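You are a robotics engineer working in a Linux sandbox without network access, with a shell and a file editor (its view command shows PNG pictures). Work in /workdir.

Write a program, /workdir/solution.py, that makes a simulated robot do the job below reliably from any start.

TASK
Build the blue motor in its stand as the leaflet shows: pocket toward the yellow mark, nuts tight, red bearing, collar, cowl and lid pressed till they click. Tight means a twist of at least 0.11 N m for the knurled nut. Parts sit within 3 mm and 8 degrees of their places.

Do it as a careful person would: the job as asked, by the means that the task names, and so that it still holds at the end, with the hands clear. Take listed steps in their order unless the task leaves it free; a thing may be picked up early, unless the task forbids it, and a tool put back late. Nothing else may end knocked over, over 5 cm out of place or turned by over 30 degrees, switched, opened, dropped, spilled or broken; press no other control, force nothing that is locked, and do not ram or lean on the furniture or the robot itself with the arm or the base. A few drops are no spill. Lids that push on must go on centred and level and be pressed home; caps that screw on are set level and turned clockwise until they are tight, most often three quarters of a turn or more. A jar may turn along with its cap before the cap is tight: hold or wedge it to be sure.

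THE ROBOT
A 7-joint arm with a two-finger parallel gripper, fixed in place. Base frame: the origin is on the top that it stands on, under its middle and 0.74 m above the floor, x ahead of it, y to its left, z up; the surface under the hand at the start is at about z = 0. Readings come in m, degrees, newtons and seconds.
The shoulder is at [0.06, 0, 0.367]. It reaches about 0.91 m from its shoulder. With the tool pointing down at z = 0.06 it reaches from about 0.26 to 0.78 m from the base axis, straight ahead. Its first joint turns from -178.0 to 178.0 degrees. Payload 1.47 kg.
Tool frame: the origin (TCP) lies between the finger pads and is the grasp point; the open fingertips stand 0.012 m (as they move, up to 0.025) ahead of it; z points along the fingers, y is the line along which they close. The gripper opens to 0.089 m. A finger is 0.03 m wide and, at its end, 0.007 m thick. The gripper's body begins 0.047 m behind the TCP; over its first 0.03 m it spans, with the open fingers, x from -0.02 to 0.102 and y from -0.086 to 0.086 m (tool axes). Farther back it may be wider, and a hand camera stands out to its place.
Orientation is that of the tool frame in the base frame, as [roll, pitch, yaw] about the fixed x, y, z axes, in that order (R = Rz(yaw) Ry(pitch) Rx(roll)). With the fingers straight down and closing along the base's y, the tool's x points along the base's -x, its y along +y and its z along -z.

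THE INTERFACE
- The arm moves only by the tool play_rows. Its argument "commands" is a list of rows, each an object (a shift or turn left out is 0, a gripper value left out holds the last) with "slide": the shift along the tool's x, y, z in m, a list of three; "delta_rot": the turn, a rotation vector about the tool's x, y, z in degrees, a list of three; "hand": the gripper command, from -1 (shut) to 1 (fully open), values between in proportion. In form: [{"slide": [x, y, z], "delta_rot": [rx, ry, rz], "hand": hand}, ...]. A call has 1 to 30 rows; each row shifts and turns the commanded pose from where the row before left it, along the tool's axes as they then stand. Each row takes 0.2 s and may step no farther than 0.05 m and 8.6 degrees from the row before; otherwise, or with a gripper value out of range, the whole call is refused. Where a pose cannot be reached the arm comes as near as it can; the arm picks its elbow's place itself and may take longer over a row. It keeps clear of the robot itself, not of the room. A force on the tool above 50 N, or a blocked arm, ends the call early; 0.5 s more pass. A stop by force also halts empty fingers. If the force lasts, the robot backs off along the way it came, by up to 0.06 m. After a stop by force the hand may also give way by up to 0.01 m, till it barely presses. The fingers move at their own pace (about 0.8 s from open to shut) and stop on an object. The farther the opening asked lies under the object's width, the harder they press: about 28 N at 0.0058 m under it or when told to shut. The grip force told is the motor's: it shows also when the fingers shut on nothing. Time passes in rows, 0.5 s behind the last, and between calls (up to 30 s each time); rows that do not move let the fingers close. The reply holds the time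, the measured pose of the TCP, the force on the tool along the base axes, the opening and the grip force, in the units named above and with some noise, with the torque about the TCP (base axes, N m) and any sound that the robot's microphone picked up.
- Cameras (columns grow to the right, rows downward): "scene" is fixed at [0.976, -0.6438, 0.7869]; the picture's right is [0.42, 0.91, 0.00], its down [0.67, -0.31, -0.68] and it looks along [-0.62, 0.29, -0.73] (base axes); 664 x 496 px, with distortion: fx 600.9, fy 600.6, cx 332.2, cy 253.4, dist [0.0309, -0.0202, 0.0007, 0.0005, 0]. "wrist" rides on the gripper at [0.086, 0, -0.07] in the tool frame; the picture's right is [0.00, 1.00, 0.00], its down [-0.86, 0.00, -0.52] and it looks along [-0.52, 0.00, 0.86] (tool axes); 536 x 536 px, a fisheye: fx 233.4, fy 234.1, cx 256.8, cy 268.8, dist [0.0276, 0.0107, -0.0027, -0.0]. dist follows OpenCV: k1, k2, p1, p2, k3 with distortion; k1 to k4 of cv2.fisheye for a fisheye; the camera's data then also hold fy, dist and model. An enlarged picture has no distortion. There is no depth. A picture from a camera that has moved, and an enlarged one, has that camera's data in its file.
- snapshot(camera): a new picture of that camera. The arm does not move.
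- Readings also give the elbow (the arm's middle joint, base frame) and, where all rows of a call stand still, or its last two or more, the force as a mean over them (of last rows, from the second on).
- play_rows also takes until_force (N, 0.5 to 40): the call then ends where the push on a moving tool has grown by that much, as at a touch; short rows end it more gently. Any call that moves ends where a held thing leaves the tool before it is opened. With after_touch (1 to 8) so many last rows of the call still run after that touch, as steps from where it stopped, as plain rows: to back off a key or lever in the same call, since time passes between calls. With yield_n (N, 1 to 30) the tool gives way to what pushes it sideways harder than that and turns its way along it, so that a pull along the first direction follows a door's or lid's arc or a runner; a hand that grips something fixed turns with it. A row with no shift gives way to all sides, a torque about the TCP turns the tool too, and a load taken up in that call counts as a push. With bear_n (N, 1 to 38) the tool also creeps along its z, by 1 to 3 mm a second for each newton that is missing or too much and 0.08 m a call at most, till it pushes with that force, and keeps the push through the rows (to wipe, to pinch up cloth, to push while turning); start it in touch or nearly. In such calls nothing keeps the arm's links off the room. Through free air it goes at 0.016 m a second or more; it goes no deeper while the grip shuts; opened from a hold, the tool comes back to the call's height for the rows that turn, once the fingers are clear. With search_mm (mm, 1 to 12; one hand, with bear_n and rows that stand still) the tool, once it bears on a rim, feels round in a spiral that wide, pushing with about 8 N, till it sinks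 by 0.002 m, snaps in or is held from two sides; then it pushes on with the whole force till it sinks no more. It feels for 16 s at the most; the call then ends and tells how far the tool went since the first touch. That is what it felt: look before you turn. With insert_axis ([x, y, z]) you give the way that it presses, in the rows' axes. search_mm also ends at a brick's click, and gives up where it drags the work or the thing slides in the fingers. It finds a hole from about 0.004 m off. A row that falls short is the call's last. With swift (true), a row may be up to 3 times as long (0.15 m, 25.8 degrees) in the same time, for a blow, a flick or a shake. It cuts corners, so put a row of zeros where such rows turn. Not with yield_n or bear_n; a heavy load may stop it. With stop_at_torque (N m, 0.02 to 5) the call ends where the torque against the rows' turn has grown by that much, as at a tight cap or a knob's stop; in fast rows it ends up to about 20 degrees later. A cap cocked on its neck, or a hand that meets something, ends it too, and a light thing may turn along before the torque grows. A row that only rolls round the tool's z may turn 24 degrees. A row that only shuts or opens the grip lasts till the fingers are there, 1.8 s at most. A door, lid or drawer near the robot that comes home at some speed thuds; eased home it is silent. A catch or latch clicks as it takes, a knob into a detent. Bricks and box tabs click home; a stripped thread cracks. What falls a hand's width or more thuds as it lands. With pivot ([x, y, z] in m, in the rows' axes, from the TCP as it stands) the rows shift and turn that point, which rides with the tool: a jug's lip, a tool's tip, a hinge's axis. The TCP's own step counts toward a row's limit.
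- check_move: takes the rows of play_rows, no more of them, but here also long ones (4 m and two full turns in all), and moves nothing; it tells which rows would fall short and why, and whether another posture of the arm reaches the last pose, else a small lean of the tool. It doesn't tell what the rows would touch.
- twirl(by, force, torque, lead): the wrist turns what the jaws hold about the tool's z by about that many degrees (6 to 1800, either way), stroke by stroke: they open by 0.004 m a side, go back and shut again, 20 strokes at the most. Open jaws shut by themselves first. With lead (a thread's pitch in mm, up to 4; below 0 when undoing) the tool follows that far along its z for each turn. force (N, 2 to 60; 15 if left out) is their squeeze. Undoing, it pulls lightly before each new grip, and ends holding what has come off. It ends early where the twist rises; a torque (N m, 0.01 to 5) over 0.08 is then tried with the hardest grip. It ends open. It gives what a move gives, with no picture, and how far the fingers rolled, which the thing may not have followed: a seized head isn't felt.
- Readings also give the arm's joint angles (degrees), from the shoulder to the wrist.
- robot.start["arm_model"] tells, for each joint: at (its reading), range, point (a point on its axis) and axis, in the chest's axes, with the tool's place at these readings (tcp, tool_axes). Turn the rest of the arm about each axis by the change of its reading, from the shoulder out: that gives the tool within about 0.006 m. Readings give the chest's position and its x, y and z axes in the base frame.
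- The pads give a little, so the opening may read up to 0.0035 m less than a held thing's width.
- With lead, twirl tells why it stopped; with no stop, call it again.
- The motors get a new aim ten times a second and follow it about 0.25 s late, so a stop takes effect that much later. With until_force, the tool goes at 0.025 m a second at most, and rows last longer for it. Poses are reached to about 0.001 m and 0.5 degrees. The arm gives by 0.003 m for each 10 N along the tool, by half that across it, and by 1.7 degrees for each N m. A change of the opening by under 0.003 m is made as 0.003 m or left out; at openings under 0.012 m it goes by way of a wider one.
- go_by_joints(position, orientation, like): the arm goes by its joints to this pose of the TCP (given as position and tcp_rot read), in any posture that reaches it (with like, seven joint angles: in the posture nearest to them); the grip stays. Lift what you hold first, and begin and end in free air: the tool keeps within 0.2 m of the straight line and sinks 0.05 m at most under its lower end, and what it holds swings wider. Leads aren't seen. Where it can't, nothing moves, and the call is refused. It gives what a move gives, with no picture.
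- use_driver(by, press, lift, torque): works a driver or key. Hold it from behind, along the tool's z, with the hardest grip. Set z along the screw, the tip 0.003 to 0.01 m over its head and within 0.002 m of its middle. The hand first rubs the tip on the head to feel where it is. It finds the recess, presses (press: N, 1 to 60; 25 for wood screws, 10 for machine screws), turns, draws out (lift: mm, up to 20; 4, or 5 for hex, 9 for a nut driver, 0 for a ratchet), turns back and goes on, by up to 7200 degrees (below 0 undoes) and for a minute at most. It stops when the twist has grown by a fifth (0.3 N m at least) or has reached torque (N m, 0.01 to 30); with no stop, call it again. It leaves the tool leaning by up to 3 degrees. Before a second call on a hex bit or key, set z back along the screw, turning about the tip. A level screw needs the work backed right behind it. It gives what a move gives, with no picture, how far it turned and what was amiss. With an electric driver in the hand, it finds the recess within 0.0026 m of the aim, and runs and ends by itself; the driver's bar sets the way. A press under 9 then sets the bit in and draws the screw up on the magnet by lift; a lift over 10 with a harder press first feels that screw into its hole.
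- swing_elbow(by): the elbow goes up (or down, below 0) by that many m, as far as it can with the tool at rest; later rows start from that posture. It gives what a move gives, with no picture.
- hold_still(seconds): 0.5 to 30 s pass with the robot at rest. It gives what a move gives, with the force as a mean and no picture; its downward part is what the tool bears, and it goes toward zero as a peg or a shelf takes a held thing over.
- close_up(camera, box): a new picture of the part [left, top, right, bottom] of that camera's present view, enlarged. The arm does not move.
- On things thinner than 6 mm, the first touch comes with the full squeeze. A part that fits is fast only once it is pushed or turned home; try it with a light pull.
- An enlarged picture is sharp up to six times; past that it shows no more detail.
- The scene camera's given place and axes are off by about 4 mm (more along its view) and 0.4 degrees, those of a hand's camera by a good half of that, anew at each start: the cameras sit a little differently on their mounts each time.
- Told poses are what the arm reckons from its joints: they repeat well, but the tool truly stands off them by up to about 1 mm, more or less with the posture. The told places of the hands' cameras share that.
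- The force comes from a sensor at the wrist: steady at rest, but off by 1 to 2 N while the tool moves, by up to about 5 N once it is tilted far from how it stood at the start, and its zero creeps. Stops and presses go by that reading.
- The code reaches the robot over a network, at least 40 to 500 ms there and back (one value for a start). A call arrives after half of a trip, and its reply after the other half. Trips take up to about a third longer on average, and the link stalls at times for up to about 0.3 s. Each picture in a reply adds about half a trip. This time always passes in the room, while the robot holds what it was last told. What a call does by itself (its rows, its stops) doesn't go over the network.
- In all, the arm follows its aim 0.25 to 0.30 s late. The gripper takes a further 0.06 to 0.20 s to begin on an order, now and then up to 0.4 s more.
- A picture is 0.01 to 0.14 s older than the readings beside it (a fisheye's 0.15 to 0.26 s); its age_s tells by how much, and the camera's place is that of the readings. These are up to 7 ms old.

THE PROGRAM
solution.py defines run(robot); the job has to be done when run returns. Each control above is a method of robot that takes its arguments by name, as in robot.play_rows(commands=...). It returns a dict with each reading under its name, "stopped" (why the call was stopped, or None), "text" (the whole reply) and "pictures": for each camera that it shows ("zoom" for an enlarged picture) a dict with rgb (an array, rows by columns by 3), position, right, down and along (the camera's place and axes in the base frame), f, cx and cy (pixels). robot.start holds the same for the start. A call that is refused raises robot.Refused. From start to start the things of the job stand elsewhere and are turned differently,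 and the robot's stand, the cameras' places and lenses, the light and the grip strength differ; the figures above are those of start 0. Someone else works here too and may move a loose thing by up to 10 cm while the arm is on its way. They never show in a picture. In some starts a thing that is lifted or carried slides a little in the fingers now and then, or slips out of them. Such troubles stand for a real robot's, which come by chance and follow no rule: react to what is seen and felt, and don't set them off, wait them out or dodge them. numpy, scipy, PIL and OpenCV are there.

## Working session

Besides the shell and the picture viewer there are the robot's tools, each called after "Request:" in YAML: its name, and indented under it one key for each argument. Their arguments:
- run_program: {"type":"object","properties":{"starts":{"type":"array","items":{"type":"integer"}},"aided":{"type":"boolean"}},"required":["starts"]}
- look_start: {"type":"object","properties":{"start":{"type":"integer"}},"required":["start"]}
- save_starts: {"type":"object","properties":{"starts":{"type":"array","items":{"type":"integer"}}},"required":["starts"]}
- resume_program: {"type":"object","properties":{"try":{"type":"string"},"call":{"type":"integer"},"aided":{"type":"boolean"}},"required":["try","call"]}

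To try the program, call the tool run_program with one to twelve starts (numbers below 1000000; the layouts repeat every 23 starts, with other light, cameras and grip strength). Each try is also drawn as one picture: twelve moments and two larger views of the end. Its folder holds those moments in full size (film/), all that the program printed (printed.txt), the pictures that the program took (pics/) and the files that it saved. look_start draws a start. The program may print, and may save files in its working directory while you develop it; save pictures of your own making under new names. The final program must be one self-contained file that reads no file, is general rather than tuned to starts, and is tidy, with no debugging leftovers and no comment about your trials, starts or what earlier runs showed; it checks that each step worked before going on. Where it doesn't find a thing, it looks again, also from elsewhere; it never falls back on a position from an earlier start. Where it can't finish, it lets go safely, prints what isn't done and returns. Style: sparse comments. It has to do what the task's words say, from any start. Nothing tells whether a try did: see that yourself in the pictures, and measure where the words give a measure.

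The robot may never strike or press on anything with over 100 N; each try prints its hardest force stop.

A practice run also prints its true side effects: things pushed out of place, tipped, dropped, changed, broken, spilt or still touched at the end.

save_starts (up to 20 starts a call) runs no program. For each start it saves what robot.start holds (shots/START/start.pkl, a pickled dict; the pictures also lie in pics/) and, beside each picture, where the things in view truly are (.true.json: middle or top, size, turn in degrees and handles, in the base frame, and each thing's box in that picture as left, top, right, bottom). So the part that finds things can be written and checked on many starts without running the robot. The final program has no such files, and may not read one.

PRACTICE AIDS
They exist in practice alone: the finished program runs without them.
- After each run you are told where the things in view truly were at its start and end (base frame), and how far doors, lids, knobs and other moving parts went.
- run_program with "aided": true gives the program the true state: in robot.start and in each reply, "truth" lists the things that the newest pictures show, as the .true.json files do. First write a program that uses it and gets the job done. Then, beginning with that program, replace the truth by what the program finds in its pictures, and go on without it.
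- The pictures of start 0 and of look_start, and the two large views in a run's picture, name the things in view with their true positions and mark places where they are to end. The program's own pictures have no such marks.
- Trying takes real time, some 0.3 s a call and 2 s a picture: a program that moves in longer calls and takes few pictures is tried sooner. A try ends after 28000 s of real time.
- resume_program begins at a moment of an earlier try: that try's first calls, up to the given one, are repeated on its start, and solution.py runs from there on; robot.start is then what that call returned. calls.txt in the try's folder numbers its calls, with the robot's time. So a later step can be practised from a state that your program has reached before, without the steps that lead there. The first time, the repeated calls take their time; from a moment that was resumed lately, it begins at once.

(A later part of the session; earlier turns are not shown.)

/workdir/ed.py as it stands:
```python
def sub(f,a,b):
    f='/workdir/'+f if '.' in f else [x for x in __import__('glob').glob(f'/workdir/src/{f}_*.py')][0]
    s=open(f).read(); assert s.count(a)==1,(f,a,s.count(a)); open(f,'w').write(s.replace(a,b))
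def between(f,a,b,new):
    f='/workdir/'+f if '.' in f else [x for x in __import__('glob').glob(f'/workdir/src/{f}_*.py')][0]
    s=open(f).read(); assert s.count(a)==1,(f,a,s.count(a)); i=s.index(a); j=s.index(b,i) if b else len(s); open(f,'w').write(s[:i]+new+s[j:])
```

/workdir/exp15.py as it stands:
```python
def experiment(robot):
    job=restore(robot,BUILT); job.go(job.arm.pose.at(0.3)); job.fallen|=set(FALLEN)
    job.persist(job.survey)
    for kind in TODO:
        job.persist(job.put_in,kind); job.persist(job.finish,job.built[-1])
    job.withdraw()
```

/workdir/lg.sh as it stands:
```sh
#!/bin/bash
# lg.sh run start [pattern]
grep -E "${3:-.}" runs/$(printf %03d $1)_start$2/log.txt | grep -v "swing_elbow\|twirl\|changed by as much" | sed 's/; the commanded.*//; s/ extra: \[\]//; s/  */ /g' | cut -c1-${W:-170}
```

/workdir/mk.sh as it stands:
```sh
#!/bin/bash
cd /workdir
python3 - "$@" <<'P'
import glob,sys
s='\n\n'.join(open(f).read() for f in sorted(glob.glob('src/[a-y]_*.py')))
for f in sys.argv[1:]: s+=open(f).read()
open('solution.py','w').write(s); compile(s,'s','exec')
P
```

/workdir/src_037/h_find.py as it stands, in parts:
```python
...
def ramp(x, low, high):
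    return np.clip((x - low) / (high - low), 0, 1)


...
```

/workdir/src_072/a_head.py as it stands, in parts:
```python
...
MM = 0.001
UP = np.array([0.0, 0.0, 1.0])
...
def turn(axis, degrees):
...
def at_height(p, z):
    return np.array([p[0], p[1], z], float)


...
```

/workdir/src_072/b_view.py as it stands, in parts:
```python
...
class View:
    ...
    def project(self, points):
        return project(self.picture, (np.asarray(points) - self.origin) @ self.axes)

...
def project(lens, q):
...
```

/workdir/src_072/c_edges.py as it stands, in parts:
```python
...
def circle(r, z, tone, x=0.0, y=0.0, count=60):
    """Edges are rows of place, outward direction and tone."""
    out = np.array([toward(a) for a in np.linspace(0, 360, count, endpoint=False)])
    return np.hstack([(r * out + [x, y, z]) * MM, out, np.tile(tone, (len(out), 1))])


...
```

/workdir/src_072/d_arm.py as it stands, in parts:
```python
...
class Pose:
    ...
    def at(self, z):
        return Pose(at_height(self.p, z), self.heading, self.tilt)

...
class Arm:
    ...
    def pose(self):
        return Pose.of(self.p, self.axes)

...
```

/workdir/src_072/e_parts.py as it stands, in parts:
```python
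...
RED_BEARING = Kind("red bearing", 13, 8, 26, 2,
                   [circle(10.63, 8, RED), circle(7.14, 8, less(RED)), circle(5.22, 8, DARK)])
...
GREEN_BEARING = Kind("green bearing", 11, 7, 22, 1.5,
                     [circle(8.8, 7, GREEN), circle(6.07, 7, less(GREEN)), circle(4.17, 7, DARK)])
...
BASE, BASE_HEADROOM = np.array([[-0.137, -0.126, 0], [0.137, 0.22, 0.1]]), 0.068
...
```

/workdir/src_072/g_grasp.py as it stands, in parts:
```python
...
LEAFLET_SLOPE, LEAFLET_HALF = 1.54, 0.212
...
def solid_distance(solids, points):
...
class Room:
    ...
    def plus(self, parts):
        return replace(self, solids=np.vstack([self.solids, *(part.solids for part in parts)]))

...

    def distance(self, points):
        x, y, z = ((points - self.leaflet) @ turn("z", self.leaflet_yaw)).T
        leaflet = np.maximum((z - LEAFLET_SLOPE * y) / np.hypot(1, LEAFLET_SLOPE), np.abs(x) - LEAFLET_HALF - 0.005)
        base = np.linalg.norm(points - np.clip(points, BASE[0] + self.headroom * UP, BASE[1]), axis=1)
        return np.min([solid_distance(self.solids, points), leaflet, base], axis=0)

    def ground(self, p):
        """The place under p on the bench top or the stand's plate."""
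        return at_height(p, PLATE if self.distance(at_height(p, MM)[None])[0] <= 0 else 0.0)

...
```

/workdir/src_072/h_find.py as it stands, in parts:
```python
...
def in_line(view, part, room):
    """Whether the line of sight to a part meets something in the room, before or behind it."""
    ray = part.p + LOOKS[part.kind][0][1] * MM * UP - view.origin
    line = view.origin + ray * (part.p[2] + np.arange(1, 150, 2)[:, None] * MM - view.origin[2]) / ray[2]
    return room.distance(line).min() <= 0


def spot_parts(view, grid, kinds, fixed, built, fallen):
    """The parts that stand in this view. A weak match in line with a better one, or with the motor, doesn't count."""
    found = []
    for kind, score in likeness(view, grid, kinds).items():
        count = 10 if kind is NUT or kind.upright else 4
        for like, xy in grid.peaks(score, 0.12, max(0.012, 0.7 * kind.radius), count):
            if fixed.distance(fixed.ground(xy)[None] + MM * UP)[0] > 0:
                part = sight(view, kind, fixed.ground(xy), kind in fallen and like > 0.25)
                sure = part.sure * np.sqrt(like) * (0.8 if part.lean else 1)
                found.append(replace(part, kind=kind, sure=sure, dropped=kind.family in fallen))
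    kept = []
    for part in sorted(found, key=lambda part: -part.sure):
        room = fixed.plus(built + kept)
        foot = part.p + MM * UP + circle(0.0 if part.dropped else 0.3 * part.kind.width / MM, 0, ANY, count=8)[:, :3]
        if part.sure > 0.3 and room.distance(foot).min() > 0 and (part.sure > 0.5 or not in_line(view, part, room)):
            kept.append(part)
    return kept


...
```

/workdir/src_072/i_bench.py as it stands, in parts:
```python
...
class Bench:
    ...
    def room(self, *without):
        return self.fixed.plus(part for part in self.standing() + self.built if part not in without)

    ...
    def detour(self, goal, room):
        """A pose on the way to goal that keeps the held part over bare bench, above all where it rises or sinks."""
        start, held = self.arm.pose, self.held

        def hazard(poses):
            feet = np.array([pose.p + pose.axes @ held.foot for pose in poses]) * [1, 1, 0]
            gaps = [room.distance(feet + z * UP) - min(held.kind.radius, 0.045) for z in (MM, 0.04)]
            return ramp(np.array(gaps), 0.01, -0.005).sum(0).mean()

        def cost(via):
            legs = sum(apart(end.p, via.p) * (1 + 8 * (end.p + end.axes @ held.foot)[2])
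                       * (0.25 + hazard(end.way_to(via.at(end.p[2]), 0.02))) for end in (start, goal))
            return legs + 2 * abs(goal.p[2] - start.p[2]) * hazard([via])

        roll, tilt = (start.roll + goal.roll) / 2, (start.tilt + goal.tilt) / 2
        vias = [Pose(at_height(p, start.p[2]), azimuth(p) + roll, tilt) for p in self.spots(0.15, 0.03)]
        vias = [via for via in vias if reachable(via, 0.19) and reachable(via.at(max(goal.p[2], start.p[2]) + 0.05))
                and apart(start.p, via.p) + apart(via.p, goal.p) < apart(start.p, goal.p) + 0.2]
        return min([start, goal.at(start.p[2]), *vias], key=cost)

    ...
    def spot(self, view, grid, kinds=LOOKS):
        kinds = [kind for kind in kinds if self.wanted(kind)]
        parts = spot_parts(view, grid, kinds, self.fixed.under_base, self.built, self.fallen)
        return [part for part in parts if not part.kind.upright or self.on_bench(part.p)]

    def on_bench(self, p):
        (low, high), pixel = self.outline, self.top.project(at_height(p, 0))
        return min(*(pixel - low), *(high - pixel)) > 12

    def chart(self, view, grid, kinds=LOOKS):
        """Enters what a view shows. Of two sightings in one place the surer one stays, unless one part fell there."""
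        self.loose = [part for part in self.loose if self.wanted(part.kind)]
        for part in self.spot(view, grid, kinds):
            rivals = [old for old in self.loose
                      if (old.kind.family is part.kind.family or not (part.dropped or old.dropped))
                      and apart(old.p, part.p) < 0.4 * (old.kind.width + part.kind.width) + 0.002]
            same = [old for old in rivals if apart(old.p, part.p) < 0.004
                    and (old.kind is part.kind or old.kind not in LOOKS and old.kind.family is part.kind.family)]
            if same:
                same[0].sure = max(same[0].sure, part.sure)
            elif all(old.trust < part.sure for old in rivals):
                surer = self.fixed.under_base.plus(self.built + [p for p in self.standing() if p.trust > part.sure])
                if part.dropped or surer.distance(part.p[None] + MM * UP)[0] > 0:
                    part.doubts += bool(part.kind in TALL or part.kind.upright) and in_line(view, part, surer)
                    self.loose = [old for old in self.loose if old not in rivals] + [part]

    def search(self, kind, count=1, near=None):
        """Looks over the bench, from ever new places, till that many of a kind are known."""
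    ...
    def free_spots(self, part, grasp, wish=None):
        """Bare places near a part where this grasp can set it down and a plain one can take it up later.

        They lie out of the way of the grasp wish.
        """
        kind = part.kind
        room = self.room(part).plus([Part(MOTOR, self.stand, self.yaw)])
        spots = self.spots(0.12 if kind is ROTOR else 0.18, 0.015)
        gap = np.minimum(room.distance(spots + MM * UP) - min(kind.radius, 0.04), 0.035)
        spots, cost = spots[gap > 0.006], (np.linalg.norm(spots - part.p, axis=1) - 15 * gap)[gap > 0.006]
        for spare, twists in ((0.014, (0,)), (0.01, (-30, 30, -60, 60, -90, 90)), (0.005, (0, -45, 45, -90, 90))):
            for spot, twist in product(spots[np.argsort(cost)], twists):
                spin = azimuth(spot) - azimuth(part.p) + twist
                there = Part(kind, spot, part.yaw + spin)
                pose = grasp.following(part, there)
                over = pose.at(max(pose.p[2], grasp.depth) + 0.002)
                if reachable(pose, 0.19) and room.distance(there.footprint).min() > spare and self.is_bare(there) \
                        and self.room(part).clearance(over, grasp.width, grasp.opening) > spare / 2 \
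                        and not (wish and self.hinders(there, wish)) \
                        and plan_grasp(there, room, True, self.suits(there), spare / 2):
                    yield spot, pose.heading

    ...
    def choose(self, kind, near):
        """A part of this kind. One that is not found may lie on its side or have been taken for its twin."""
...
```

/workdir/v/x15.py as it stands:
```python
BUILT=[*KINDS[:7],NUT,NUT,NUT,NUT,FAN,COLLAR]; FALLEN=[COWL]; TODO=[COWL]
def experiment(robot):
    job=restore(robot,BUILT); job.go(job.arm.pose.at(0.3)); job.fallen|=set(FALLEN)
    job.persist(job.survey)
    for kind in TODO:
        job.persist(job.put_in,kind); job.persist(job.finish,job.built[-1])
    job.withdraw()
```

View /workdir/v/a.png

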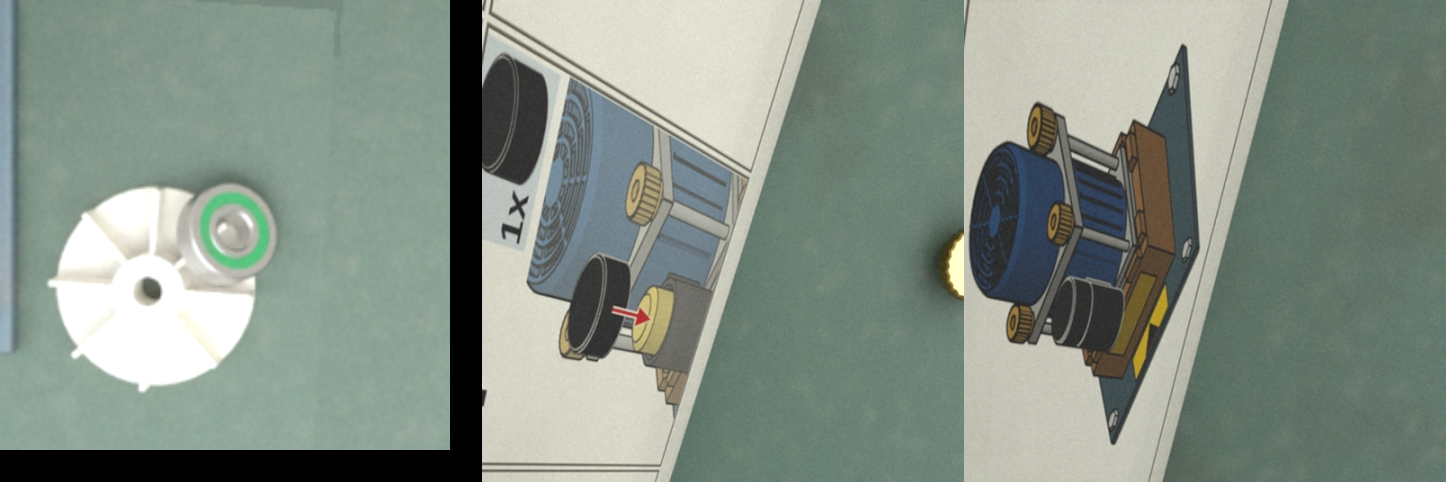

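```bash
cd /workdir && cat > v/e1.py <<'EOF'
from ed import *
between('g','''    def distance(self, points):''','''    def ground(self, p):''','''    def from_leaflet(self, points):
        x, y, z = ((points - self.leaflet) @ turn("z", self.leaflet_yaw)).T
        return np.maximum((z - LEAFLET_SLOPE * y) / np.hypot(1, LEAFLET_SLOPE), np.abs(x) - LEAFLET_HALF - 0.005)

    def distance(self, points):
        base = np.linalg.norm(points - np.clip(points, BASE[0] + self.headroom * UP, BASE[1]), axis=1)
        return np.min([solid_distance(self.solids, points), self.from_leaflet(points), base], axis=0)

''')
between('i','''        return [part for part in parts if not part.kind.upright or self.on_bench''','''    def chart(''','''        return [part for part in parts if not part.kind.upright
                or self.from_brink(part.p) > 0.012 and self.fixed.from_leaflet(at_height(part.p, 0)) > 0.004]

    def from_brink(self, points):
        (low, high), pixels = self.outline, self.top.project(points * [1, 1, 0])
        return np.minimum(pixels - low, high - pixels).min(-1) * MM

''')
sub('i','''            feet = np.array([pose.p + pose.axes @ held.foot for pose in poses]) * [1, 1, 0]
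            gaps = [room.distance(feet + z * UP) - min(held.kind.radius, 0.045) for z in (MM, 0.04)]
            return ramp(np.array(gaps), 0.01, -0.005).sum(0).mean()
''','''            feet = np.array([pose.p + pose.axes @ held.foot for pose in poses])
            gaps = [room.distance(feet * [1, 1, 0] + z * UP) - min(held.kind.radius, 0.045) for z in (MM, 0.04)]
            rolling_off = 0.8 * ramp(self.from_brink(feet), 0.07 + feet[:, 2], 0.03)
            return (ramp(np.array(gaps), 0.01, -0.005).sum(0) + rolling_off).mean()
''')
sub('i','''hazard([via])''','''hazard([via, via.at(goal.p[2])])''')
sub('i','''that keeps the held part over bare bench, above all where it rises or sinks."""''','''that keeps the held part over bare bench and off its brink, above all when high."""''')
sub('i','''        spots, cost = spots[gap > 0.006], (np.linalg.norm(spots - part.p, axis=1) - 15 * gap)[gap > 0.006]
''','''        cost = np.linalg.norm(spots - part.p, axis=1) - 15 * gap + 0.1 * ramp(self.from_brink(spots), 0.12, 0.04)
        spots, cost = spots[gap > 0.006], cost[gap > 0.006]
''')
between('h','''        foot = part.p + MM * UP + circle(''','''            kept.append(part)''','''        if part.dropped and not part.kind.upright:  # it may lean far over a neighbour
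            free = fixed.plus(built).distance(ring(part, 0)).min() > 0 and room.distance(ring(part, 0.45)).max() > 0
        else:
            free = room.distance(ring(part, 0.0 if part.dropped else 0.3)).min() > 0
        if part.sure > 0.3 and free and (part.sure > 0.5 or not in_line(view, part, room if not part.dropped else fixed.plus(built))):
''')
EOF
grep -n "def between" -A8 ed.py; sed -n '/^def spot_parts/,/^def bench_outline/p' src/h_find.py
```

```text
4:def between(f,a,b,new):
5-    f='/workdir/'+f if '.' in f else [x for x in __import__('glob').glob(f'/workdir/src/{f}_*.py')][0]
6-    s=open(f).read(); assert s.count(a)==1,(f,a,s.count(a)); i=s.index(a); j=s.index(b,i) if b else len(s); open(f,'w').write(s[:i]+new+s[j:])
def spot_parts(view, grid, kinds, fixed, built, fallen):
    """The parts that stand in this view. A weak match in line with a better one, or with the motor, doesn't count."""
    found = []
    for kind, score in likeness(view, grid, kinds).items():
        count = 10 if kind is NUT or kind.upright else 4
        for like, xy in grid.peaks(score, 0.12, max(0.012, 0.7 * kind.radius), count):
            if fixed.distance(fixed.ground(xy)[None] + MM * UP)[0] > 0:
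                part = sight(view, kind, fixed.ground(xy), kind in fallen and like > 0.25)
                sure = part.sure * np.sqrt(like) * (0.8 if part.lean else 1)
                found.append(replace(part, kind=kind, sure=sure, dropped=kind.family in fallen))
    kept = []
    for part in sorted(found, key=lambda part: -part.sure):
        room = fixed.plus(built + kept)
        foot = part.p + MM * UP + circle(0.0 if part.dropped else 0.3 * part.kind.width / MM, 0, ANY, count=8)[:, :3]
        if part.sure > 0.3 and room.distance(foot).min() > 0 and (part.sure > 0.5 or not in_line(view, part, room)):
            kept.append(part)
    return kept


def bench_outline(top):
```

```bash
cd /workdir && python3 - <<'EOF'
s=open('v/e1.py').read()
s=s[:s.index("between('h',")]
s+='''sub('h',"""        room = fixed.plus(built + kept)
""","""        unmistakable = part.dropped and part.kind in (RED_BEARING, GREEN_BEARING)
        room = fixed.plus(built if unmistakable else built + kept)
""")
sub('i',"""            part = self.choose(kind, last)
""","""            if attempt == 8:
                self.search(kind, np.inf, last)
            part = self.choose(kind, last)
""")
sub('i','            if attempt == 8:','            elif attempt == 8:')
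'''
open('v/e1.py','w').write(s)
EOF
PYTHONPATH=. python3 v/e1.py; awk 'length>120' src/*.py; sed -n '/def take/,/def hemmed/p' src/i_bench.py;  (echo "BUILT=KINDS[:5]; FALLEN=[GREEN_BEARING]; TODO=[GREEN_BEARING,SHIELD]"; cat exp15.py) > v/x15.py; python3 mkx.py 73 744 v/x15.py
```

```text
    def take(self, kind):
        last = None
        for attempt in range(16):
            if attempt == 4:
                self.fallen.add(kind)
            elif attempt == 8:
                self.search(kind, np.inf, last)
            part = self.choose(kind, last)
            last, view = part.p, self.measure(part)
            if view is None:
                continue
            grasp = None if part.lean else plan_grasp(part, self.room(part), True, self.suits(part))
            if grasp is None:
                part.doubts += part.sure < (0.75 if part.kind.upright else 0.6)
                self.make_way(part, view)
            elif self.lift(part, grasp, view):
                if part.kind is kind:
                    return
                self.set_upright()
        raise Missing(f"the {kind.name} could not be picked up")

    def hemmed_in(self):
```

Request:
resume_program:
  try: "073_start744"
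  call: 322
  aided: true

```text
start 744: the program ran to its end; ended at 598 s after 136 calls; force stops 0; side effects: none; picture: runs/074_start744/film.png
truly, at the start (base frame, m): drive end shield middle [0.396, 0.126, 0.04], turned 43.0 degrees; blue motor stator middle [0.198, 0.176, 0.025], turned 68.0 degrees; cage rotor middle [0.401, 0.499, 0.064], turned 63.0 degrees; bearing spacer middle [0.67, 0.298, 0.004], turned -70.0 degrees; green sealed bearing middle [0.599, 0.426, 0.004], turned -166.0 degrees; fan end shield middle [0.474, 0.197, 0.009], turned -23.0 degrees; cooling fan middle [0.542, 0.376, 0.006], turned -177.0 degrees; little yellow capacitor middle [0.208, 0.304, 0.022], turned 92.0 degrees; red sealed bearing middle [0.278, 0.043, 0.004], turned -148.0 degrees; knurled nut middle [0.354, 0.228, 0.007], turned 41.0 degrees; knurled nut middle [0.609, 0.236, 0.007], turned -26.0 degrees; knurled nut middle [0.516, 0.125, 0.007], turned -120.0 degrees; knurled nut middle [0.279, 0.426, 0.007], turned -46.0 degrees; fan collar middle [0.355, 0.388, 0.004], turned -142.0 degrees; blue fan cowl middle [0.741, 0.41, 0.018], turned 131.0 degrees; pocket lid middle [0.283, 0.303, 0.009], turned 71.0 degrees
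truly, at the end (base frame, m): drive end shield middle [0.441, 0.336, 0.08], turned 45.0 degrees; blue motor stator middle [0.453, 0.324, 0.074], turned 45.0 degrees; cage rotor middle [0.441, 0.336, 0.074], turned 52.0 degrees; fan end shield middle [0.442, 0.336, 0.105], turned -45.0 degrees; cooling fan middle [0.605, 0.35, 0.006], turned 157.0 degrees; little yellow capacitor middle [0.208, 0.304, 0.022], turned 92.0 degrees; knurled nut middle [0.354, 0.228, 0.007], turned 41.0 degrees; knurled nut middle [0.609, 0.236, 0.007], turned -26.0 degrees; knurled nut middle [0.516, 0.125, 0.007], turned -120.0 degrees; knurled nut middle [0.279, 0.426, 0.007], turned -46.0 degrees; fan collar middle [0.355, 0.388, 0.004], turned -142.0 degrees; blue fan cowl middle [0.741, 0.41, 0.018], turned 131.0 degrees; pocket lid middle [0.283, 0.303, 0.009], turned 71.0 degrees; rotor rest middle [0.513, 0.491, 0.024], turned 45.0 degrees; leaflet middle [0.204, 0.572, 0.133], turned 51.0 degrees
```

```bash
cd /workdir && W=200 ./lg.sh 74 744 | grep -v "sweep\|in hand" | sed 's/extra.*//' | head -24; rm -rf src_074; cp -r src src_074; ./mk.sh trace.py
```

```text
[28] survey [443.1 335.1 0. ] 44.9 mount [ 1.3 0.4 -3.5 2.3 -1.6 -4.8] [-1.3 -0.5 0. 1.4 0.1 0. ] gain [1.03, 1.08, 1.08] knurl:0.99 knurl:0.97 capac:0.79 lid:0.65 fan e:0.98 rotor:1.00 colla:0.98 knu
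[33] measure green bearing LEAN 33 [114.1 -38.8 0. ] 0.36 TRUE [114.5 -36.6 10. ] z[-0.003, 0.022] tilt41 yaw143.0
[38] measure fan [ 96.7 -51.3 0. ] 0.83 TRUE [ 96.8 -50. 6. ] z[0.0, 0.012] tilt0 yaw176.0 
[49] lift fan [ 96.7 -51.4 0. ] cost 0.0 tilt 0 roll 0 w 44.4 [-0.4 -0. 24.5] 
[50] via [ 97.1 -51.7] [ 120.4 -105.1] [ 120.4 -105.1]
[54] set_down [ 121.1 -104.9 0. ]
[59] measure MISS green bearing LYING 325 [-52.2 -32.3 6. ] 0.00 TRUE [133.6 -44.3 4. ] z[0.0, 0.007] tilt0 yaw-165.0
[78] measure green bearing [133.4 -46.5 0. ] 0.94 TRUE [133.6 -44.3 4. ] z[0.0, 0.007] tilt0 yaw-165.0 
[88] lift green bearing [133.5 -46.6 0. ] cost 0.5 tilt 0 roll 30 w 21.6 [ 0.2 -0. 27. ] 
[90] via [133.3 -46.9] [120. 0.] [-0.2 0. ]
[99] bear 5 yield_n foot [ 1.4 0.1 98.7] w 21.6 [-0.07, -0.23, 1.17]
[104] locate green bearing [-0.1 0.6 97. ] yaw 0.0 q 0.87 TRUE [ -0.1 1.5 101. ] z[0.097, 0.104] tilt0 yaw168.0
[104] DONE green bearing t 549 shaft [0. 0. 0.]
[109] measure fan end shield [ -75.4 -120.7 0. ] 0.99 TRUE [ -75.7 -119.5 9. ] z[0.0, 0.017] tilt0 yaw-23.0
[118] lift fan end shield [ -75.4 -120.8 0. ] cost 0.7 tilt 0 roll 41 w 63.9 [-0.1 -0. 23.7] 
[120] via [ -75.1 -121. ] [ -30. -120.] [ 0.1 -0. ]
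[126] bear 8 yield_n foot [-0.1 -0.2 96.2] w 63.9 [-0.91, -0.97, 3.46]
[131] locate fan end shield [-0.1 0.4 96. ] yaw 0.0 q 0.91 TRUE [ -0.1 1.5 105. ] z[0.096, 0.113] tilt0 yaw-45.0
[135] locate pocket [ -0.3 -48.4 49. ] yaw 0.0 q 1.00 
[135] DONE fan end shield t 596 shaft [-0.4 0.7 0. ]
```

Request:
run_program:
  starts: [1036,1037,1038,1039,1040,1041,1042,1043,1044,1045,1046,1047]

```text
start 1036: the program ran to its end; ended at 2108 s after 857 calls; force stops 0; side effects: none; picture: runs/075_start1036/film.png
truly, at the start (base frame, m): drive end shield middle [0.248, 0.329, 0.04], turned -115.0 degrees; blue motor stator middle [0.382, -0.002, 0.025], turned -70.0 degrees; cage rotor middle [0.535, 0.299, 0.064], turned -135.0 degrees; bearing spacer middle [0.415, 0.51, 0.004], turned 18.0 degrees; green sealed bearing middle [0.586, 0.249, 0.004], turned 111.0 degrees; fan end shield middle [0.674, 0.287, 0.009], turned 154.0 degrees; cooling fan middle [0.639, 0.411, 0.006], turned 28.0 degrees; little yellow capacitor middle [0.299, 0.231, 0.022], turned -153.0 degrees; red sealed bearing middle [0.474, 0.079, 0.004], turned 107.0 degrees; knurled nut middle [0.399, 0.182, 0.007], turned -144.0 degrees; knurled nut middle [0.419, 0.132, 0.007], turned 115.0 degrees; knurled nut middle [0.553, 0.148, 0.007], turned 109.0 degrees; knurled nut middle [0.596, 0.374, 0.007], turned -155.0 degrees; fan collar middle [0.489, 0.197, 0.004], turned 4.0 degrees; blue fan cowl middle [0.749, 0.368, 0.018], turned 97.0 degrees; pocket lid middle [0.421, 0.394, 0.009], turned 56.0 degrees
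truly, at the end (base frame, m): drive end shield middle [0.442, 0.266, 0.08], turned -135.0 degrees; blue motor stator middle [0.453, 0.254, 0.074], turned 45.0 degrees; fan end shield middle [0.442, 0.266, 0.105], turned 135.0 degrees; cooling fan middle [0.442, 0.266, 0.121], turned 38.0 degrees; knurled nut middle [0.479, 0.266, 0.114], turned -171.0 degrees; knurled nut middle [0.442, 0.303, 0.114], turned 94.0 degrees; knurled nut middle [0.442, 0.228, 0.114], turned 119.0 degrees; knurled nut middle [0.405, 0.266, 0.114], turned -176.0 degrees; blue fan cowl middle [0.442, 0.266, 0.125], turned 114.0 degrees; pocket lid middle [0.476, 0.231, 0.092], turned -36.0 degrees; rotor rest middle [0.513, 0.421, 0.024], turned 45.0 degrees; leaflet middle [0.191, 0.492, 0.133], turned 45.0 degrees
built 16 calls 857 real 1385 cpu 47

start 1037: the program ran to its end; ended at 2120 s after 964 calls; force stops 0; side effects: none; picture: runs/075_start1037/film.png
truly, at the start (base frame, m): drive end shield middle [0.271, -0.004, 0.04], turned -160.0 degrees; blue motor stator middle [0.427, 0.263, 0.025], turned -92.0 degrees; cage rotor middle [0.541, -0.052, 0.064], turned 136.0 degrees; bearing spacer middle [0.552, 0.05, 0.004], turned -159.0 degrees; green sealed bearing middle [0.795, 0.095, 0.004], turned 133.0 degrees; fan end shield middle [0.875, 0.134, 0.009], turned -105.0 degrees; cooling fan middle [0.809, -0.026, 0.006], turned 105.0 degrees; little yellow capacitor middle [0.429, 0.144, 0.022], turned 42.0 degrees; red sealed bearing middle [0.624, 0.238, 0.004], turned 63.0 degrees; knurled nut middle [0.272, 0.204, 0.007], turned -53.0 degrees; knurled nut middle [0.35, -0.049, 0.007], turned 79.0 degrees; knurled nut middle [0.712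, -0.06, 0.007], turned -102.0 degrees; knurled nut middle [0.461, 0.024, 0.007], turned 55.0 degrees; fan collar middle [0.789, 0.051, 0.004], turned 69.0 degrees; blue fan cowl middle [0.655, 0.021, 0.018], turned 153.0 degrees; pocket lid middle [0.292, 0.137, 0.009], turned -21.0 degrees
truly, at the end (base frame, m): drive end shield middle [0.55, 0.125, 0.08], turned -90.0 degrees; blue motor stator middle [0.55, 0.109, 0.074], turned -1.0 degrees; fan end shield middle [0.55, 0.126, 0.105], turned -91.0 degrees; cooling fan middle [0.55, 0.125, 0.121], turned 108.0 degrees; knurled nut middle [0.577, 0.098, 0.114], turned -127.0 degrees; knurled nut middle [0.524, 0.152, 0.114], turned 59.0 degrees; knurled nut middle [0.524, 0.099, 0.114], turned -101.0 degrees; knurled nut middle [0.577, 0.151, 0.114], turned -10.0 degrees; blue fan cowl middle [0.55, 0.126, 0.125], turned 151.0 degrees; pocket lid middle [0.549, 0.076, 0.092], turned -139.0 degrees; rotor rest middle [0.71, 0.185, 0.024], turned 0.0 degrees; leaflet middle [0.546, 0.433, 0.133], turned -7.0 degrees
built 16 calls 964 real 1460 cpu 60

start 1038: the program ran to its end; ended at 1889 s after 933 calls; force stops 0; side effects: none; picture: runs/075_start1038/film.png
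truly, at the start (base frame, m): drive end shield middle [-0.007, -0.348, 0.04], turned -79.0 degrees; blue motor stator middle [0.091, -0.186, 0.025], turned 123.0 degrees; cage rotor middle [0.373, -0.364, 0.064], turned -163.0 degrees; bearing spacer middle [0.209, -0.302, 0.004], turned 49.0 degrees; green sealed bearing middle [0.228, -0.342, 0.004], turned 50.0 degrees; fan end shield middle [0.209, -0.636, 0.009], turned -132.0 degrees; cooling fan middle [0.237, -0.543, 0.006], turned 37.0 degrees; little yellow capacitor middle [0.167, -0.233, 0.022], turned 4.0 degrees; red sealed bearing middle [0.135, -0.556, 0.004], turned 114.0 degrees; knurled nut middle [0.019, -0.527, 0.007], turned -86.0 degrees; knurled nut middle [0.103, -0.514, 0.007], turned -41.0 degrees; knurled nut middle [0.452, -0.7, 0.007], turned 25.0 degrees; knurled nut middle [0.104, -0.596, 0.007], turned -151.0 degrees; fan collar middle [0.268, -0.323, 0.004], turned 144.0 degrees; blue fan cowl middle [0.408, -0.595, 0.018], turned 55.0 degrees; pocket lid middle [0.244, -0.255, 0.009], turned 65.0 degrees
truly, at the end (base frame, m): drive end shield middle [0.159, -0.407, 0.08], turned -45.0 degrees; blue motor stator middle [0.147, -0.419, 0.074], turned -46.0 degrees; fan end shield middle [0.159, -0.407, 0.105], turned -137.0 degrees; cooling fan middle [0.159, -0.407, 0.121], turned 64.0 degrees; knurled nut middle [0.122, -0.407, 0.114], turned -51.0 degrees; knurled nut middle [0.197, -0.407, 0.114], turned -57.0 degrees; knurled nut middle [0.159, -0.37, 0.114], turned 9.0 degrees; knurled nut middle [0.159, -0.445, 0.114], turned -133.0 degrees; blue fan cowl middle [0.159, -0.407, 0.125], turned 70.0 degrees; pocket lid middle [0.124, -0.441, 0.092], turned -16.0 degrees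; rotor rest middle [0.315, -0.477, 0.024], turned -45.0 degrees; leaflet middle [0.392, -0.14, 0.133], turned -45.0 degrees
built 16 calls 933 real 1367 cpu 53

start 1039: the program ran to its end; ended at 2009 s after 870 calls; force stops 0; side effects: none; picture: runs/075_start1039/film.png
truly, at the start (base frame, m): drive end shield middle [0.422, 0.187, 0.04], turned 160.0 degrees; blue motor stator middle [0.183, 0.248, 0.025], turned 51.0 degrees; cage rotor middle [0.734, 0.526, 0.064], turned -83.0 degrees; bearing spacer middle [0.54, 0.534, 0.004], turned 85.0 degrees; green sealed bearing middle [0.269, 0.254, 0.004], turned -140.0 degrees; fan end shield middle [0.644, 0.469, 0.009], turned 179.0 degrees; cooling fan middle [0.314, 0.498, 0.006], turned 146.0 degrees; little yellow capacitor middle [0.278, 0.385, 0.022], turned 82.0 degrees; red sealed bearing middle [0.547, 0.248, 0.004], turned 107.0 degrees; knurled nut middle [0.205, 0.452, 0.007], turned 121.0 degrees; knurled nut middle [0.383, 0.081, 0.007], turned -142.0 degrees; knurled nut middle [0.497, 0.228, 0.007], turned 65.0 degrees; knurled nut middle [0.307, 0.224, 0.007], turned -168.0 degrees; fan collar middle [0.599, 0.577, 0.004], turned -119.0 degrees; blue fan cowl middle [0.471, 0.389, 0.018], turned 69.0 degrees; pocket lid middle [0.472, 0.281, 0.009], turned -168.0 degrees
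truly, at the end (base frame, m): drive end shield middle [0.372, 0.336, 0.08], turned -135.0 degrees; blue motor stator middle [0.383, 0.325, 0.074], turned 45.0 degrees; fan end shield middle [0.371, 0.337, 0.105], turned -135.0 degrees; cooling fan middle [0.371, 0.336, 0.121], turned 128.0 degrees; knurled nut middle [0.334, 0.336, 0.114], turned 65.0 degrees; knurled nut middle [0.409, 0.336, 0.114], turned -139.0 degrees; knurled nut middle [0.372, 0.299, 0.114], turned 56.0 degrees; knurled nut middle [0.372, 0.374, 0.114], turned 167.0 degrees; blue fan cowl middle [0.371, 0.337, 0.125], turned 71.0 degrees; pocket lid middle [0.406, 0.302, 0.092], turned 132.0 degrees; rotor rest middle [0.442, 0.491, 0.024], turned 45.0 degrees; leaflet middle [0.13, 0.572, 0.133], turned 49.0 degrees
built 16 calls 870 real 1343 cpu 45

start 1040: the program ran to its end; ended at 1878 s after 875 calls; force stops 0; side effects: none; picture: runs/075_start1040/film.png
truly, at the start (base frame, m): drive end shield middle [0.369, -0.338, 0.04], turned -38.0 degrees; blue motor stator middle [0.234, -0.317, 0.025], turned 85.0 degrees; cage rotor middle [0.339, -0.152, 0.064], turned -6.0 degrees; bearing spacer middle [0.597, -0.277, 0.004], turned -138.0 degrees; green sealed bearing middle [0.769, -0.179, 0.004], turned 89.0 degrees; fan end shield middle [0.722, -0.373, 0.009], turned 177.0 degrees; cooling fan middle [0.661, -0.269, 0.006], turned -165.0 degrees; little yellow capacitor middle [0.327, -0.255, 0.022], turned 59.0 degrees; red sealed bearing middle [0.56, -0.075, 0.004], turned 79.0 degrees; knurled nut middle [0.076, -0.316, 0.007], turned 156.0 degrees; knurled nut middle [0.228, -0.163, 0.007], turned 155.0 degrees; knurled nut middle [0.514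, -0.349, 0.007], turned -121.0 degrees; knurled nut middle [0.243, -0.427, 0.007], turned -40.0 degrees; fan collar middle [0.372, -0.222, 0.004], turned -26.0 degrees; blue fan cowl middle [0.839, -0.244, 0.018], turned 27.0 degrees; pocket lid middle [0.529, -0.128, 0.009], turned 115.0 degrees
truly, at the end (base frame, m): drive end shield middle [0.45, -0.225, 0.08], turned 0.0 degrees; blue motor stator middle [0.45, -0.241, 0.074], turned -1.0 degrees; fan end shield middle [0.451, -0.224, 0.105], turned 179.0 degrees; cooling fan middle [0.45, -0.224, 0.121], turned -141.0 degrees; knurled nut middle [0.477, -0.251, 0.114], turned -147.0 degrees; knurled nut middle [0.424, -0.251, 0.114], turned -177.0 degrees; knurled nut middle [0.477, -0.198, 0.114], turned -133.0 degrees; knurled nut middle [0.424, -0.198, 0.114], turned -5.0 degrees; blue fan cowl middle [0.451, -0.224, 0.125], turned 44.0 degrees; pocket lid middle [0.45, -0.274, 0.092], turned 1.0 degrees; rotor rest middle [0.61, -0.165, 0.024], turned 0.0 degrees; leaflet middle [0.544, 0.077, 0.133], turned 1.0 degrees
built 16 calls 875 real 1314 cpu 52

start 1041: the program ran to its end; ended at 2264 s after 1043 calls; force stops 0; side effects: none; picture: runs/075_start1041/film.png
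truly, at the start (base frame, m): drive end shield middle [0.3, 0.063, 0.04], turned -145.0 degrees; blue motor stator middle [0.178, 0.053, 0.025], turned 42.0 degrees; cage rotor middle [0.197, 0.151, 0.064], turned -139.0 degrees; bearing spacer middle [0.286, 0.228, 0.004], turned -64.0 degrees; green sealed bearing middle [0.456, 0.128, 0.004], turned 6.0 degrees; fan end shield middle [0.595, 0.362, 0.009], turned -134.0 degrees; cooling fan middle [0.698, 0.424, 0.006], turned 107.0 degrees; little yellow capacitor middle [0.531, 0.423, 0.022], turned 87.0 degrees; red sealed bearing middle [0.257, 0.002, 0.004], turned 58.0 degrees; knurled nut middle [0.23, 0.094, 0.007], turned 23.0 degrees; knurled nut middle [0.283, -0.056, 0.007], turned 95.0 degrees; knurled nut middle [0.369, 0.032, 0.007], turned -48.0 degrees; knurled nut middle [0.301, 0.296, 0.007], turned -27.0 degrees; fan collar middle [0.507, 0.175, 0.004], turned 164.0 degrees; blue fan cowl middle [0.588, 0.51, 0.018], turned -49.0 degrees; pocket lid middle [0.382, -0.045, 0.009], turned -62.0 degrees
truly, at the end (base frame, m): drive end shield middle [0.372, 0.194, 0.08], turned -135.0 degrees; blue motor stator middle [0.384, 0.183, 0.074], turned 45.0 degrees; fan end shield middle [0.372, 0.195, 0.105], turned -136.0 degrees; cooling fan middle [0.372, 0.194, 0.121], turned 118.0 degrees; knurled nut middle [0.335, 0.194, 0.114], turned 17.0 degrees; knurled nut middle [0.41, 0.194, 0.114], turned 102.0 degrees; knurled nut middle [0.372, 0.157, 0.114], turned -13.0 degrees; knurled nut middle [0.372, 0.232, 0.114], turned -90.0 degrees; blue fan cowl middle [0.372, 0.195, 0.125], turned -48.0 degrees; pocket lid middle [0.406, 0.159, 0.092], turned -98.0 degrees; rotor rest middle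 [0.442, 0.35, 0.024], turned 45.0 degrees; leaflet middle [0.212, 0.46, 0.133], turned 40.0 degrees
built 16 calls 1043 real 1456 cpu 61

start 1042: the simulator could not run this start; take another

start 1043: the program ran to its end; ended at 2074 s after 902 calls; force stops 0; side effects: none; picture: runs/075_start1043/film.png
truly, at the start (base frame, m): drive end shield middle [0.396, 0.126, 0.04], turned 43.0 degrees; blue motor stator middle [0.198, 0.176, 0.025], turned 68.0 degrees; cage rotor middle [0.401, 0.499, 0.064], turned 63.0 degrees; bearing spacer middle [0.67, 0.298, 0.004], turned -70.0 degrees; green sealed bearing middle [0.599, 0.426, 0.004], turned -166.0 degrees; fan end shield middle [0.474, 0.197, 0.009], turned -23.0 degrees; cooling fan middle [0.542, 0.376, 0.006], turned -177.0 degrees; little yellow capacitor middle [0.208, 0.304, 0.022], turned 92.0 degrees; red sealed bearing middle [0.278, 0.043, 0.004], turned -148.0 degrees; knurled nut middle [0.354, 0.228, 0.007], turned 41.0 degrees; knurled nut middle [0.609, 0.236, 0.007], turned -26.0 degrees; knurled nut middle [0.516, 0.125, 0.007], turned -120.0 degrees; knurled nut middle [0.279, 0.426, 0.007], turned -46.0 degrees; fan collar middle [0.355, 0.388, 0.004], turned -142.0 degrees; blue fan cowl middle [0.741, 0.41, 0.018], turned 131.0 degrees; pocket lid middle [0.283, 0.303, 0.009], turned 71.0 degrees
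truly, at the end (base frame, m): drive end shield middle [0.442, 0.337, 0.08], turned 45.0 degrees; blue motor stator middle [0.454, 0.325, 0.074], turned 45.0 degrees; fan end shield middle [0.442, 0.337, 0.105], turned -45.0 degrees; cooling fan middle [0.442, 0.337, 0.121], turned 170.0 degrees; knurled nut middle [0.442, 0.374, 0.114], turned 19.0 degrees; knurled nut middle [0.405, 0.337, 0.114], turned -34.0 degrees; knurled nut middle [0.48, 0.337, 0.114], turned -118.0 degrees; knurled nut middle [0.442, 0.299, 0.114], turned -84.0 degrees; blue fan cowl middle [0.442, 0.337, 0.125], turned 148.0 degrees; pocket lid middle [0.477, 0.302, 0.092], turned -27.0 degrees; rotor rest middle [0.513, 0.491, 0.024], turned 45.0 degrees; leaflet middle [0.204, 0.572, 0.133], turned 51.0 degrees
built 16 calls 902 real 1377 cpu 53

start 1044: the program ran to its end; ended at 2122 s after 920 calls; force stops 0; side effects: none; picture: runs/075_start1044/film.png
truly, at the start (base frame, m): drive end shield middle [0.209, -0.246, 0.04], turned 144.0 degrees; blue motor stator middle [0.38, -0.263, 0.025], turned -180.0 degrees; cage rotor middle [0.471, -0.282, 0.064], turned 0.0 degrees; bearing spacer middle [0.637, -0.255, 0.004], turned -103.0 degrees; green sealed bearing middle [0.456, -0.209, 0.004], turned 103.0 degrees; fan end shield middle [0.766, -0.27, 0.009], turned 53.0 degrees; cooling fan middle [0.825, -0.042, 0.006], turned 162.0 degrees; little yellow capacitor middle [0.311, -0.146, 0.022], turned 3.0 degrees; red sealed bearing middle [0.49, 0.025, 0.004], turned -6.0 degrees; knurled nut middle [0.347, 0.06, 0.007], turned 54.0 degrees; knurled nut middle [0.495, -0.214, 0.007], turned 86.0 degrees; knurled nut middle [0.398, -0.106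, 0.007], turned -119.0 degrees; knurled nut middle [0.606, -0.308, 0.007], turned 160.0 degrees; fan collar middle [0.548, -0.28, 0.004], turned -3.0 degrees; blue fan cowl middle [0.631, -0.183, 0.018], turned 176.0 degrees; pocket lid middle [0.399, 0.003, 0.009], turned 43.0 degrees
truly, at the end (base frame, m): drive end shield middle [0.5, -0.125, 0.08], turned 180.0 degrees; blue motor stator middle [0.501, -0.141, 0.074], turned -1.0 degrees; fan end shield middle [0.501, -0.124, 0.105], turned 89.0 degrees; cooling fan middle [0.501, -0.124, 0.121], turned 163.0 degrees; knurled nut middle [0.527, -0.151, 0.114], turned 7.0 degrees; knurled nut middle [0.527, -0.098, 0.114], turned 78.0 degrees; knurled nut middle [0.474, -0.151, 0.114], turned -91.0 degrees; knurled nut middle [0.474, -0.098, 0.114], turned 164.0 degrees; blue fan cowl middle [0.501, -0.124, 0.125], turned -166.0 degrees; pocket lid middle [0.5, -0.174, 0.092], turned -48.0 degrees; rotor rest middle [0.66, -0.065, 0.024], turned 0.0 degrees; leaflet middle [0.519, 0.194, 0.133], turned -1.0 degrees
built 16 calls 920 real 1457 cpu 66

start 1045: the program ran to its end; ended at 2305 s after 927 calls; force stops 0; side effects: none; picture: runs/075_start1045/film.png
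truly, at the start (base frame, m): drive end shield middle [0.244, -0.387, 0.04], turned 150.0 degrees; blue motor stator middle [0.127, -0.331, 0.025], turned -87.0 degrees; cage rotor middle [0.426, -0.212, 0.064], turned -37.0 degrees; bearing spacer middle [0.405, -0.508, 0.004], turned 40.0 degrees; green sealed bearing middle [0.434, -0.474, 0.004], turned 70.0 degrees; fan end shield middle [0.658, -0.528, 0.009], turned 62.0 degrees; cooling fan middle [0.543, -0.607, 0.006], turned -75.0 degrees; little yellow capacitor middle [0.403, -0.404, 0.022], turned 146.0 degrees; red sealed bearing middle [0.343, -0.175, 0.004], turned 92.0 degrees; knurled nut middle [0.295, -0.154, 0.007], turned -138.0 degrees; knurled nut middle [0.397, -0.256, 0.007], turned 45.0 degrees; knurled nut middle [0.193, -0.264, 0.007], turned -47.0 degrees; knurled nut middle [0.286, -0.455, 0.007], turned -57.0 degrees; fan collar middle [0.579, -0.408, 0.004], turned 63.0 degrees; blue fan cowl middle [0.321, -0.52, 0.018], turned 80.0 degrees; pocket lid middle [0.232, -0.286, 0.009], turned 153.0 degrees
truly, at the end (base frame, m): drive end shield middle [0.337, -0.301, 0.08], turned 135.0 degrees; blue motor stator middle [0.325, -0.312, 0.074], turned -44.0 degrees; fan end shield middle [0.337, -0.3, 0.105], turned 45.0 degrees; cooling fan middle [0.337, -0.3, 0.121], turned -67.0 degrees; knurled nut middle [0.336, -0.263, 0.114], turned 180.0 degrees; knurled nut middle [0.374, -0.3, 0.114], turned -5.0 degrees; knurled nut middle [0.299, -0.301, 0.114], turned -47.0 degrees; knurled nut middle [0.337, -0.338, 0.114], turned -70.0 degrees; blue fan cowl middle [0.337, -0.3, 0.125], turned 98.0 degrees; pocket lid middle [0.303, -0.336, 0.092], turned 109.0 degrees; rotor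 rest middle [0.492, -0.371, 0.024], turned -45.0 degrees; leaflet middle [0.616, -0.108, 0.133], turned -45.0 degrees
built 16 calls 927 real 1482 cpu 70

start 1046: the program ran to its end; ended at 2004 s after 902 calls; force stops 0; side effects: none; picture: runs/075_start1046/film.png
truly, at the start (base frame, m): drive end shield middle [0.232, -0.117, 0.04], turned 49.0 degrees; blue motor stator middle [0.464, 0.093, 0.025], turned 126.0 degrees; cage rotor middle [0.587, -0.096, 0.064], turned -2.0 degrees; bearing spacer middle [0.349, 0.122, 0.004], turned 53.0 degrees; green sealed bearing middle [0.685, -0.108, 0.004], turned 19.0 degrees; fan end shield middle [0.762, -0.026, 0.009], turned 87.0 degrees; cooling fan middle [0.757, -0.136, 0.006], turned -31.0 degrees; little yellow capacitor middle [0.506, -0.053, 0.022], turned -62.0 degrees; red sealed bearing middle [0.467, -0.126, 0.004], turned -143.0 degrees; knurled nut middle [0.431, -0.044, 0.007], turned 37.0 degrees; knurled nut middle [0.639, -0.004, 0.007], turned -69.0 degrees; knurled nut middle [0.317, -0.038, 0.007], turned -175.0 degrees; knurled nut middle [0.64, 0.159, 0.007], turned 130.0 degrees; fan collar middle [0.383, -0.126, 0.004], turned -169.0 degrees; blue fan cowl middle [0.895, -0.098, 0.018], turned 104.0 degrees; pocket lid middle [0.275, 0.097, 0.009], turned -14.0 degrees
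truly, at the end (base frame, m): drive end shield middle [0.551, 0.025, 0.08], turned 90.0 degrees; blue motor stator middle [0.55, 0.009, 0.074], turned -1.0 degrees; fan end shield middle [0.551, 0.026, 0.105], turned 90.0 degrees; cooling fan middle [0.55, 0.025, 0.121], turned -20.0 degrees; knurled nut middle [0.524, -0.001, 0.114], turned 39.0 degrees; knurled nut middle [0.577, 0.052, 0.114], turned -128.0 degrees; knurled nut middle [0.577, -0.001, 0.114], turned 176.0 degrees; knurled nut middle [0.524, 0.052, 0.114], turned 84.0 degrees; blue fan cowl middle [0.551, 0.026, 0.125], turned 111.0 degrees; pocket lid middle [0.55, -0.023, 0.092], turned -128.0 degrees; rotor rest middle [0.71, 0.085, 0.024], turned 0.0 degrees; leaflet middle [0.659, 0.33, 0.133], turned -5.0 degrees
built 16 calls 902 real 1379 cpu 52

start 1047: the program ran to its end; ended at 2154 s after 915 calls; force stops 0; side effects: none; picture: runs/075_start1047/film.png
truly, at the start (base frame, m): drive end shield middle [0.335, 0.336, 0.04], turned 43.0 degrees; blue motor stator middle [0.227, 0.241, 0.025], turned -38.0 degrees; cage rotor middle [0.437, 0.685, 0.064], turned 29.0 degrees; bearing spacer middle [0.471, 0.49, 0.004], turned 1.0 degrees; green sealed bearing middle [0.236, 0.6, 0.004], turned -132.0 degrees; fan end shield middle [0.415, 0.376, 0.009], turned -52.0 degrees; cooling fan middle [0.602, 0.531, 0.006], turned -44.0 degrees; little yellow capacitor middle [0.031, 0.434, 0.022], turned 10.0 degrees; red sealed bearing middle [0.392, 0.537, 0.004], turned 11.0 degrees; knurled nut middle [0.178, 0.505, 0.007], turned -173.0 degrees; knurled nut middle [0.57, 0.485, 0.007], turned 62.0 degrees; knurled nut middle [0.19, 0.319, 0.007],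 turned 35.0 degrees; knurled nut middle [0.242, 0.39, 0.007], turned 160.0 degrees; fan collar middle [0.461, 0.339, 0.004], turned 142.0 degrees; blue fan cowl middle [0.532, 0.58, 0.018], turned 146.0 degrees; pocket lid middle [0.176, 0.372, 0.009], turned 101.0 degrees
truly, at the end (base frame, m): drive end shield middle [0.3, 0.477, 0.08], turned 45.0 degrees; blue motor stator middle [0.312, 0.465, 0.074], turned 44.0 degrees; fan end shield middle [0.3, 0.478, 0.105], turned 44.0 degrees; cooling fan middle [0.3, 0.477, 0.121], turned -44.0 degrees; knurled nut middle [0.301, 0.515, 0.114], turned 96.0 degrees; knurled nut middle [0.338, 0.477, 0.114], turned 36.0 degrees; knurled nut middle [0.263, 0.478, 0.114], turned -21.0 degrees; knurled nut middle [0.3, 0.44, 0.114], turned 129.0 degrees; blue fan cowl middle [0.3, 0.478, 0.125], turned 140.0 degrees; pocket lid middle [0.334, 0.442, 0.092], turned -17.0 degrees; rotor rest middle [0.371, 0.633, 0.024], turned 45.0 degrees; leaflet middle [-0.011, 0.611, 0.133], turned 48.0 degrees
built 16 calls 915 real 1441 cpu 52
```

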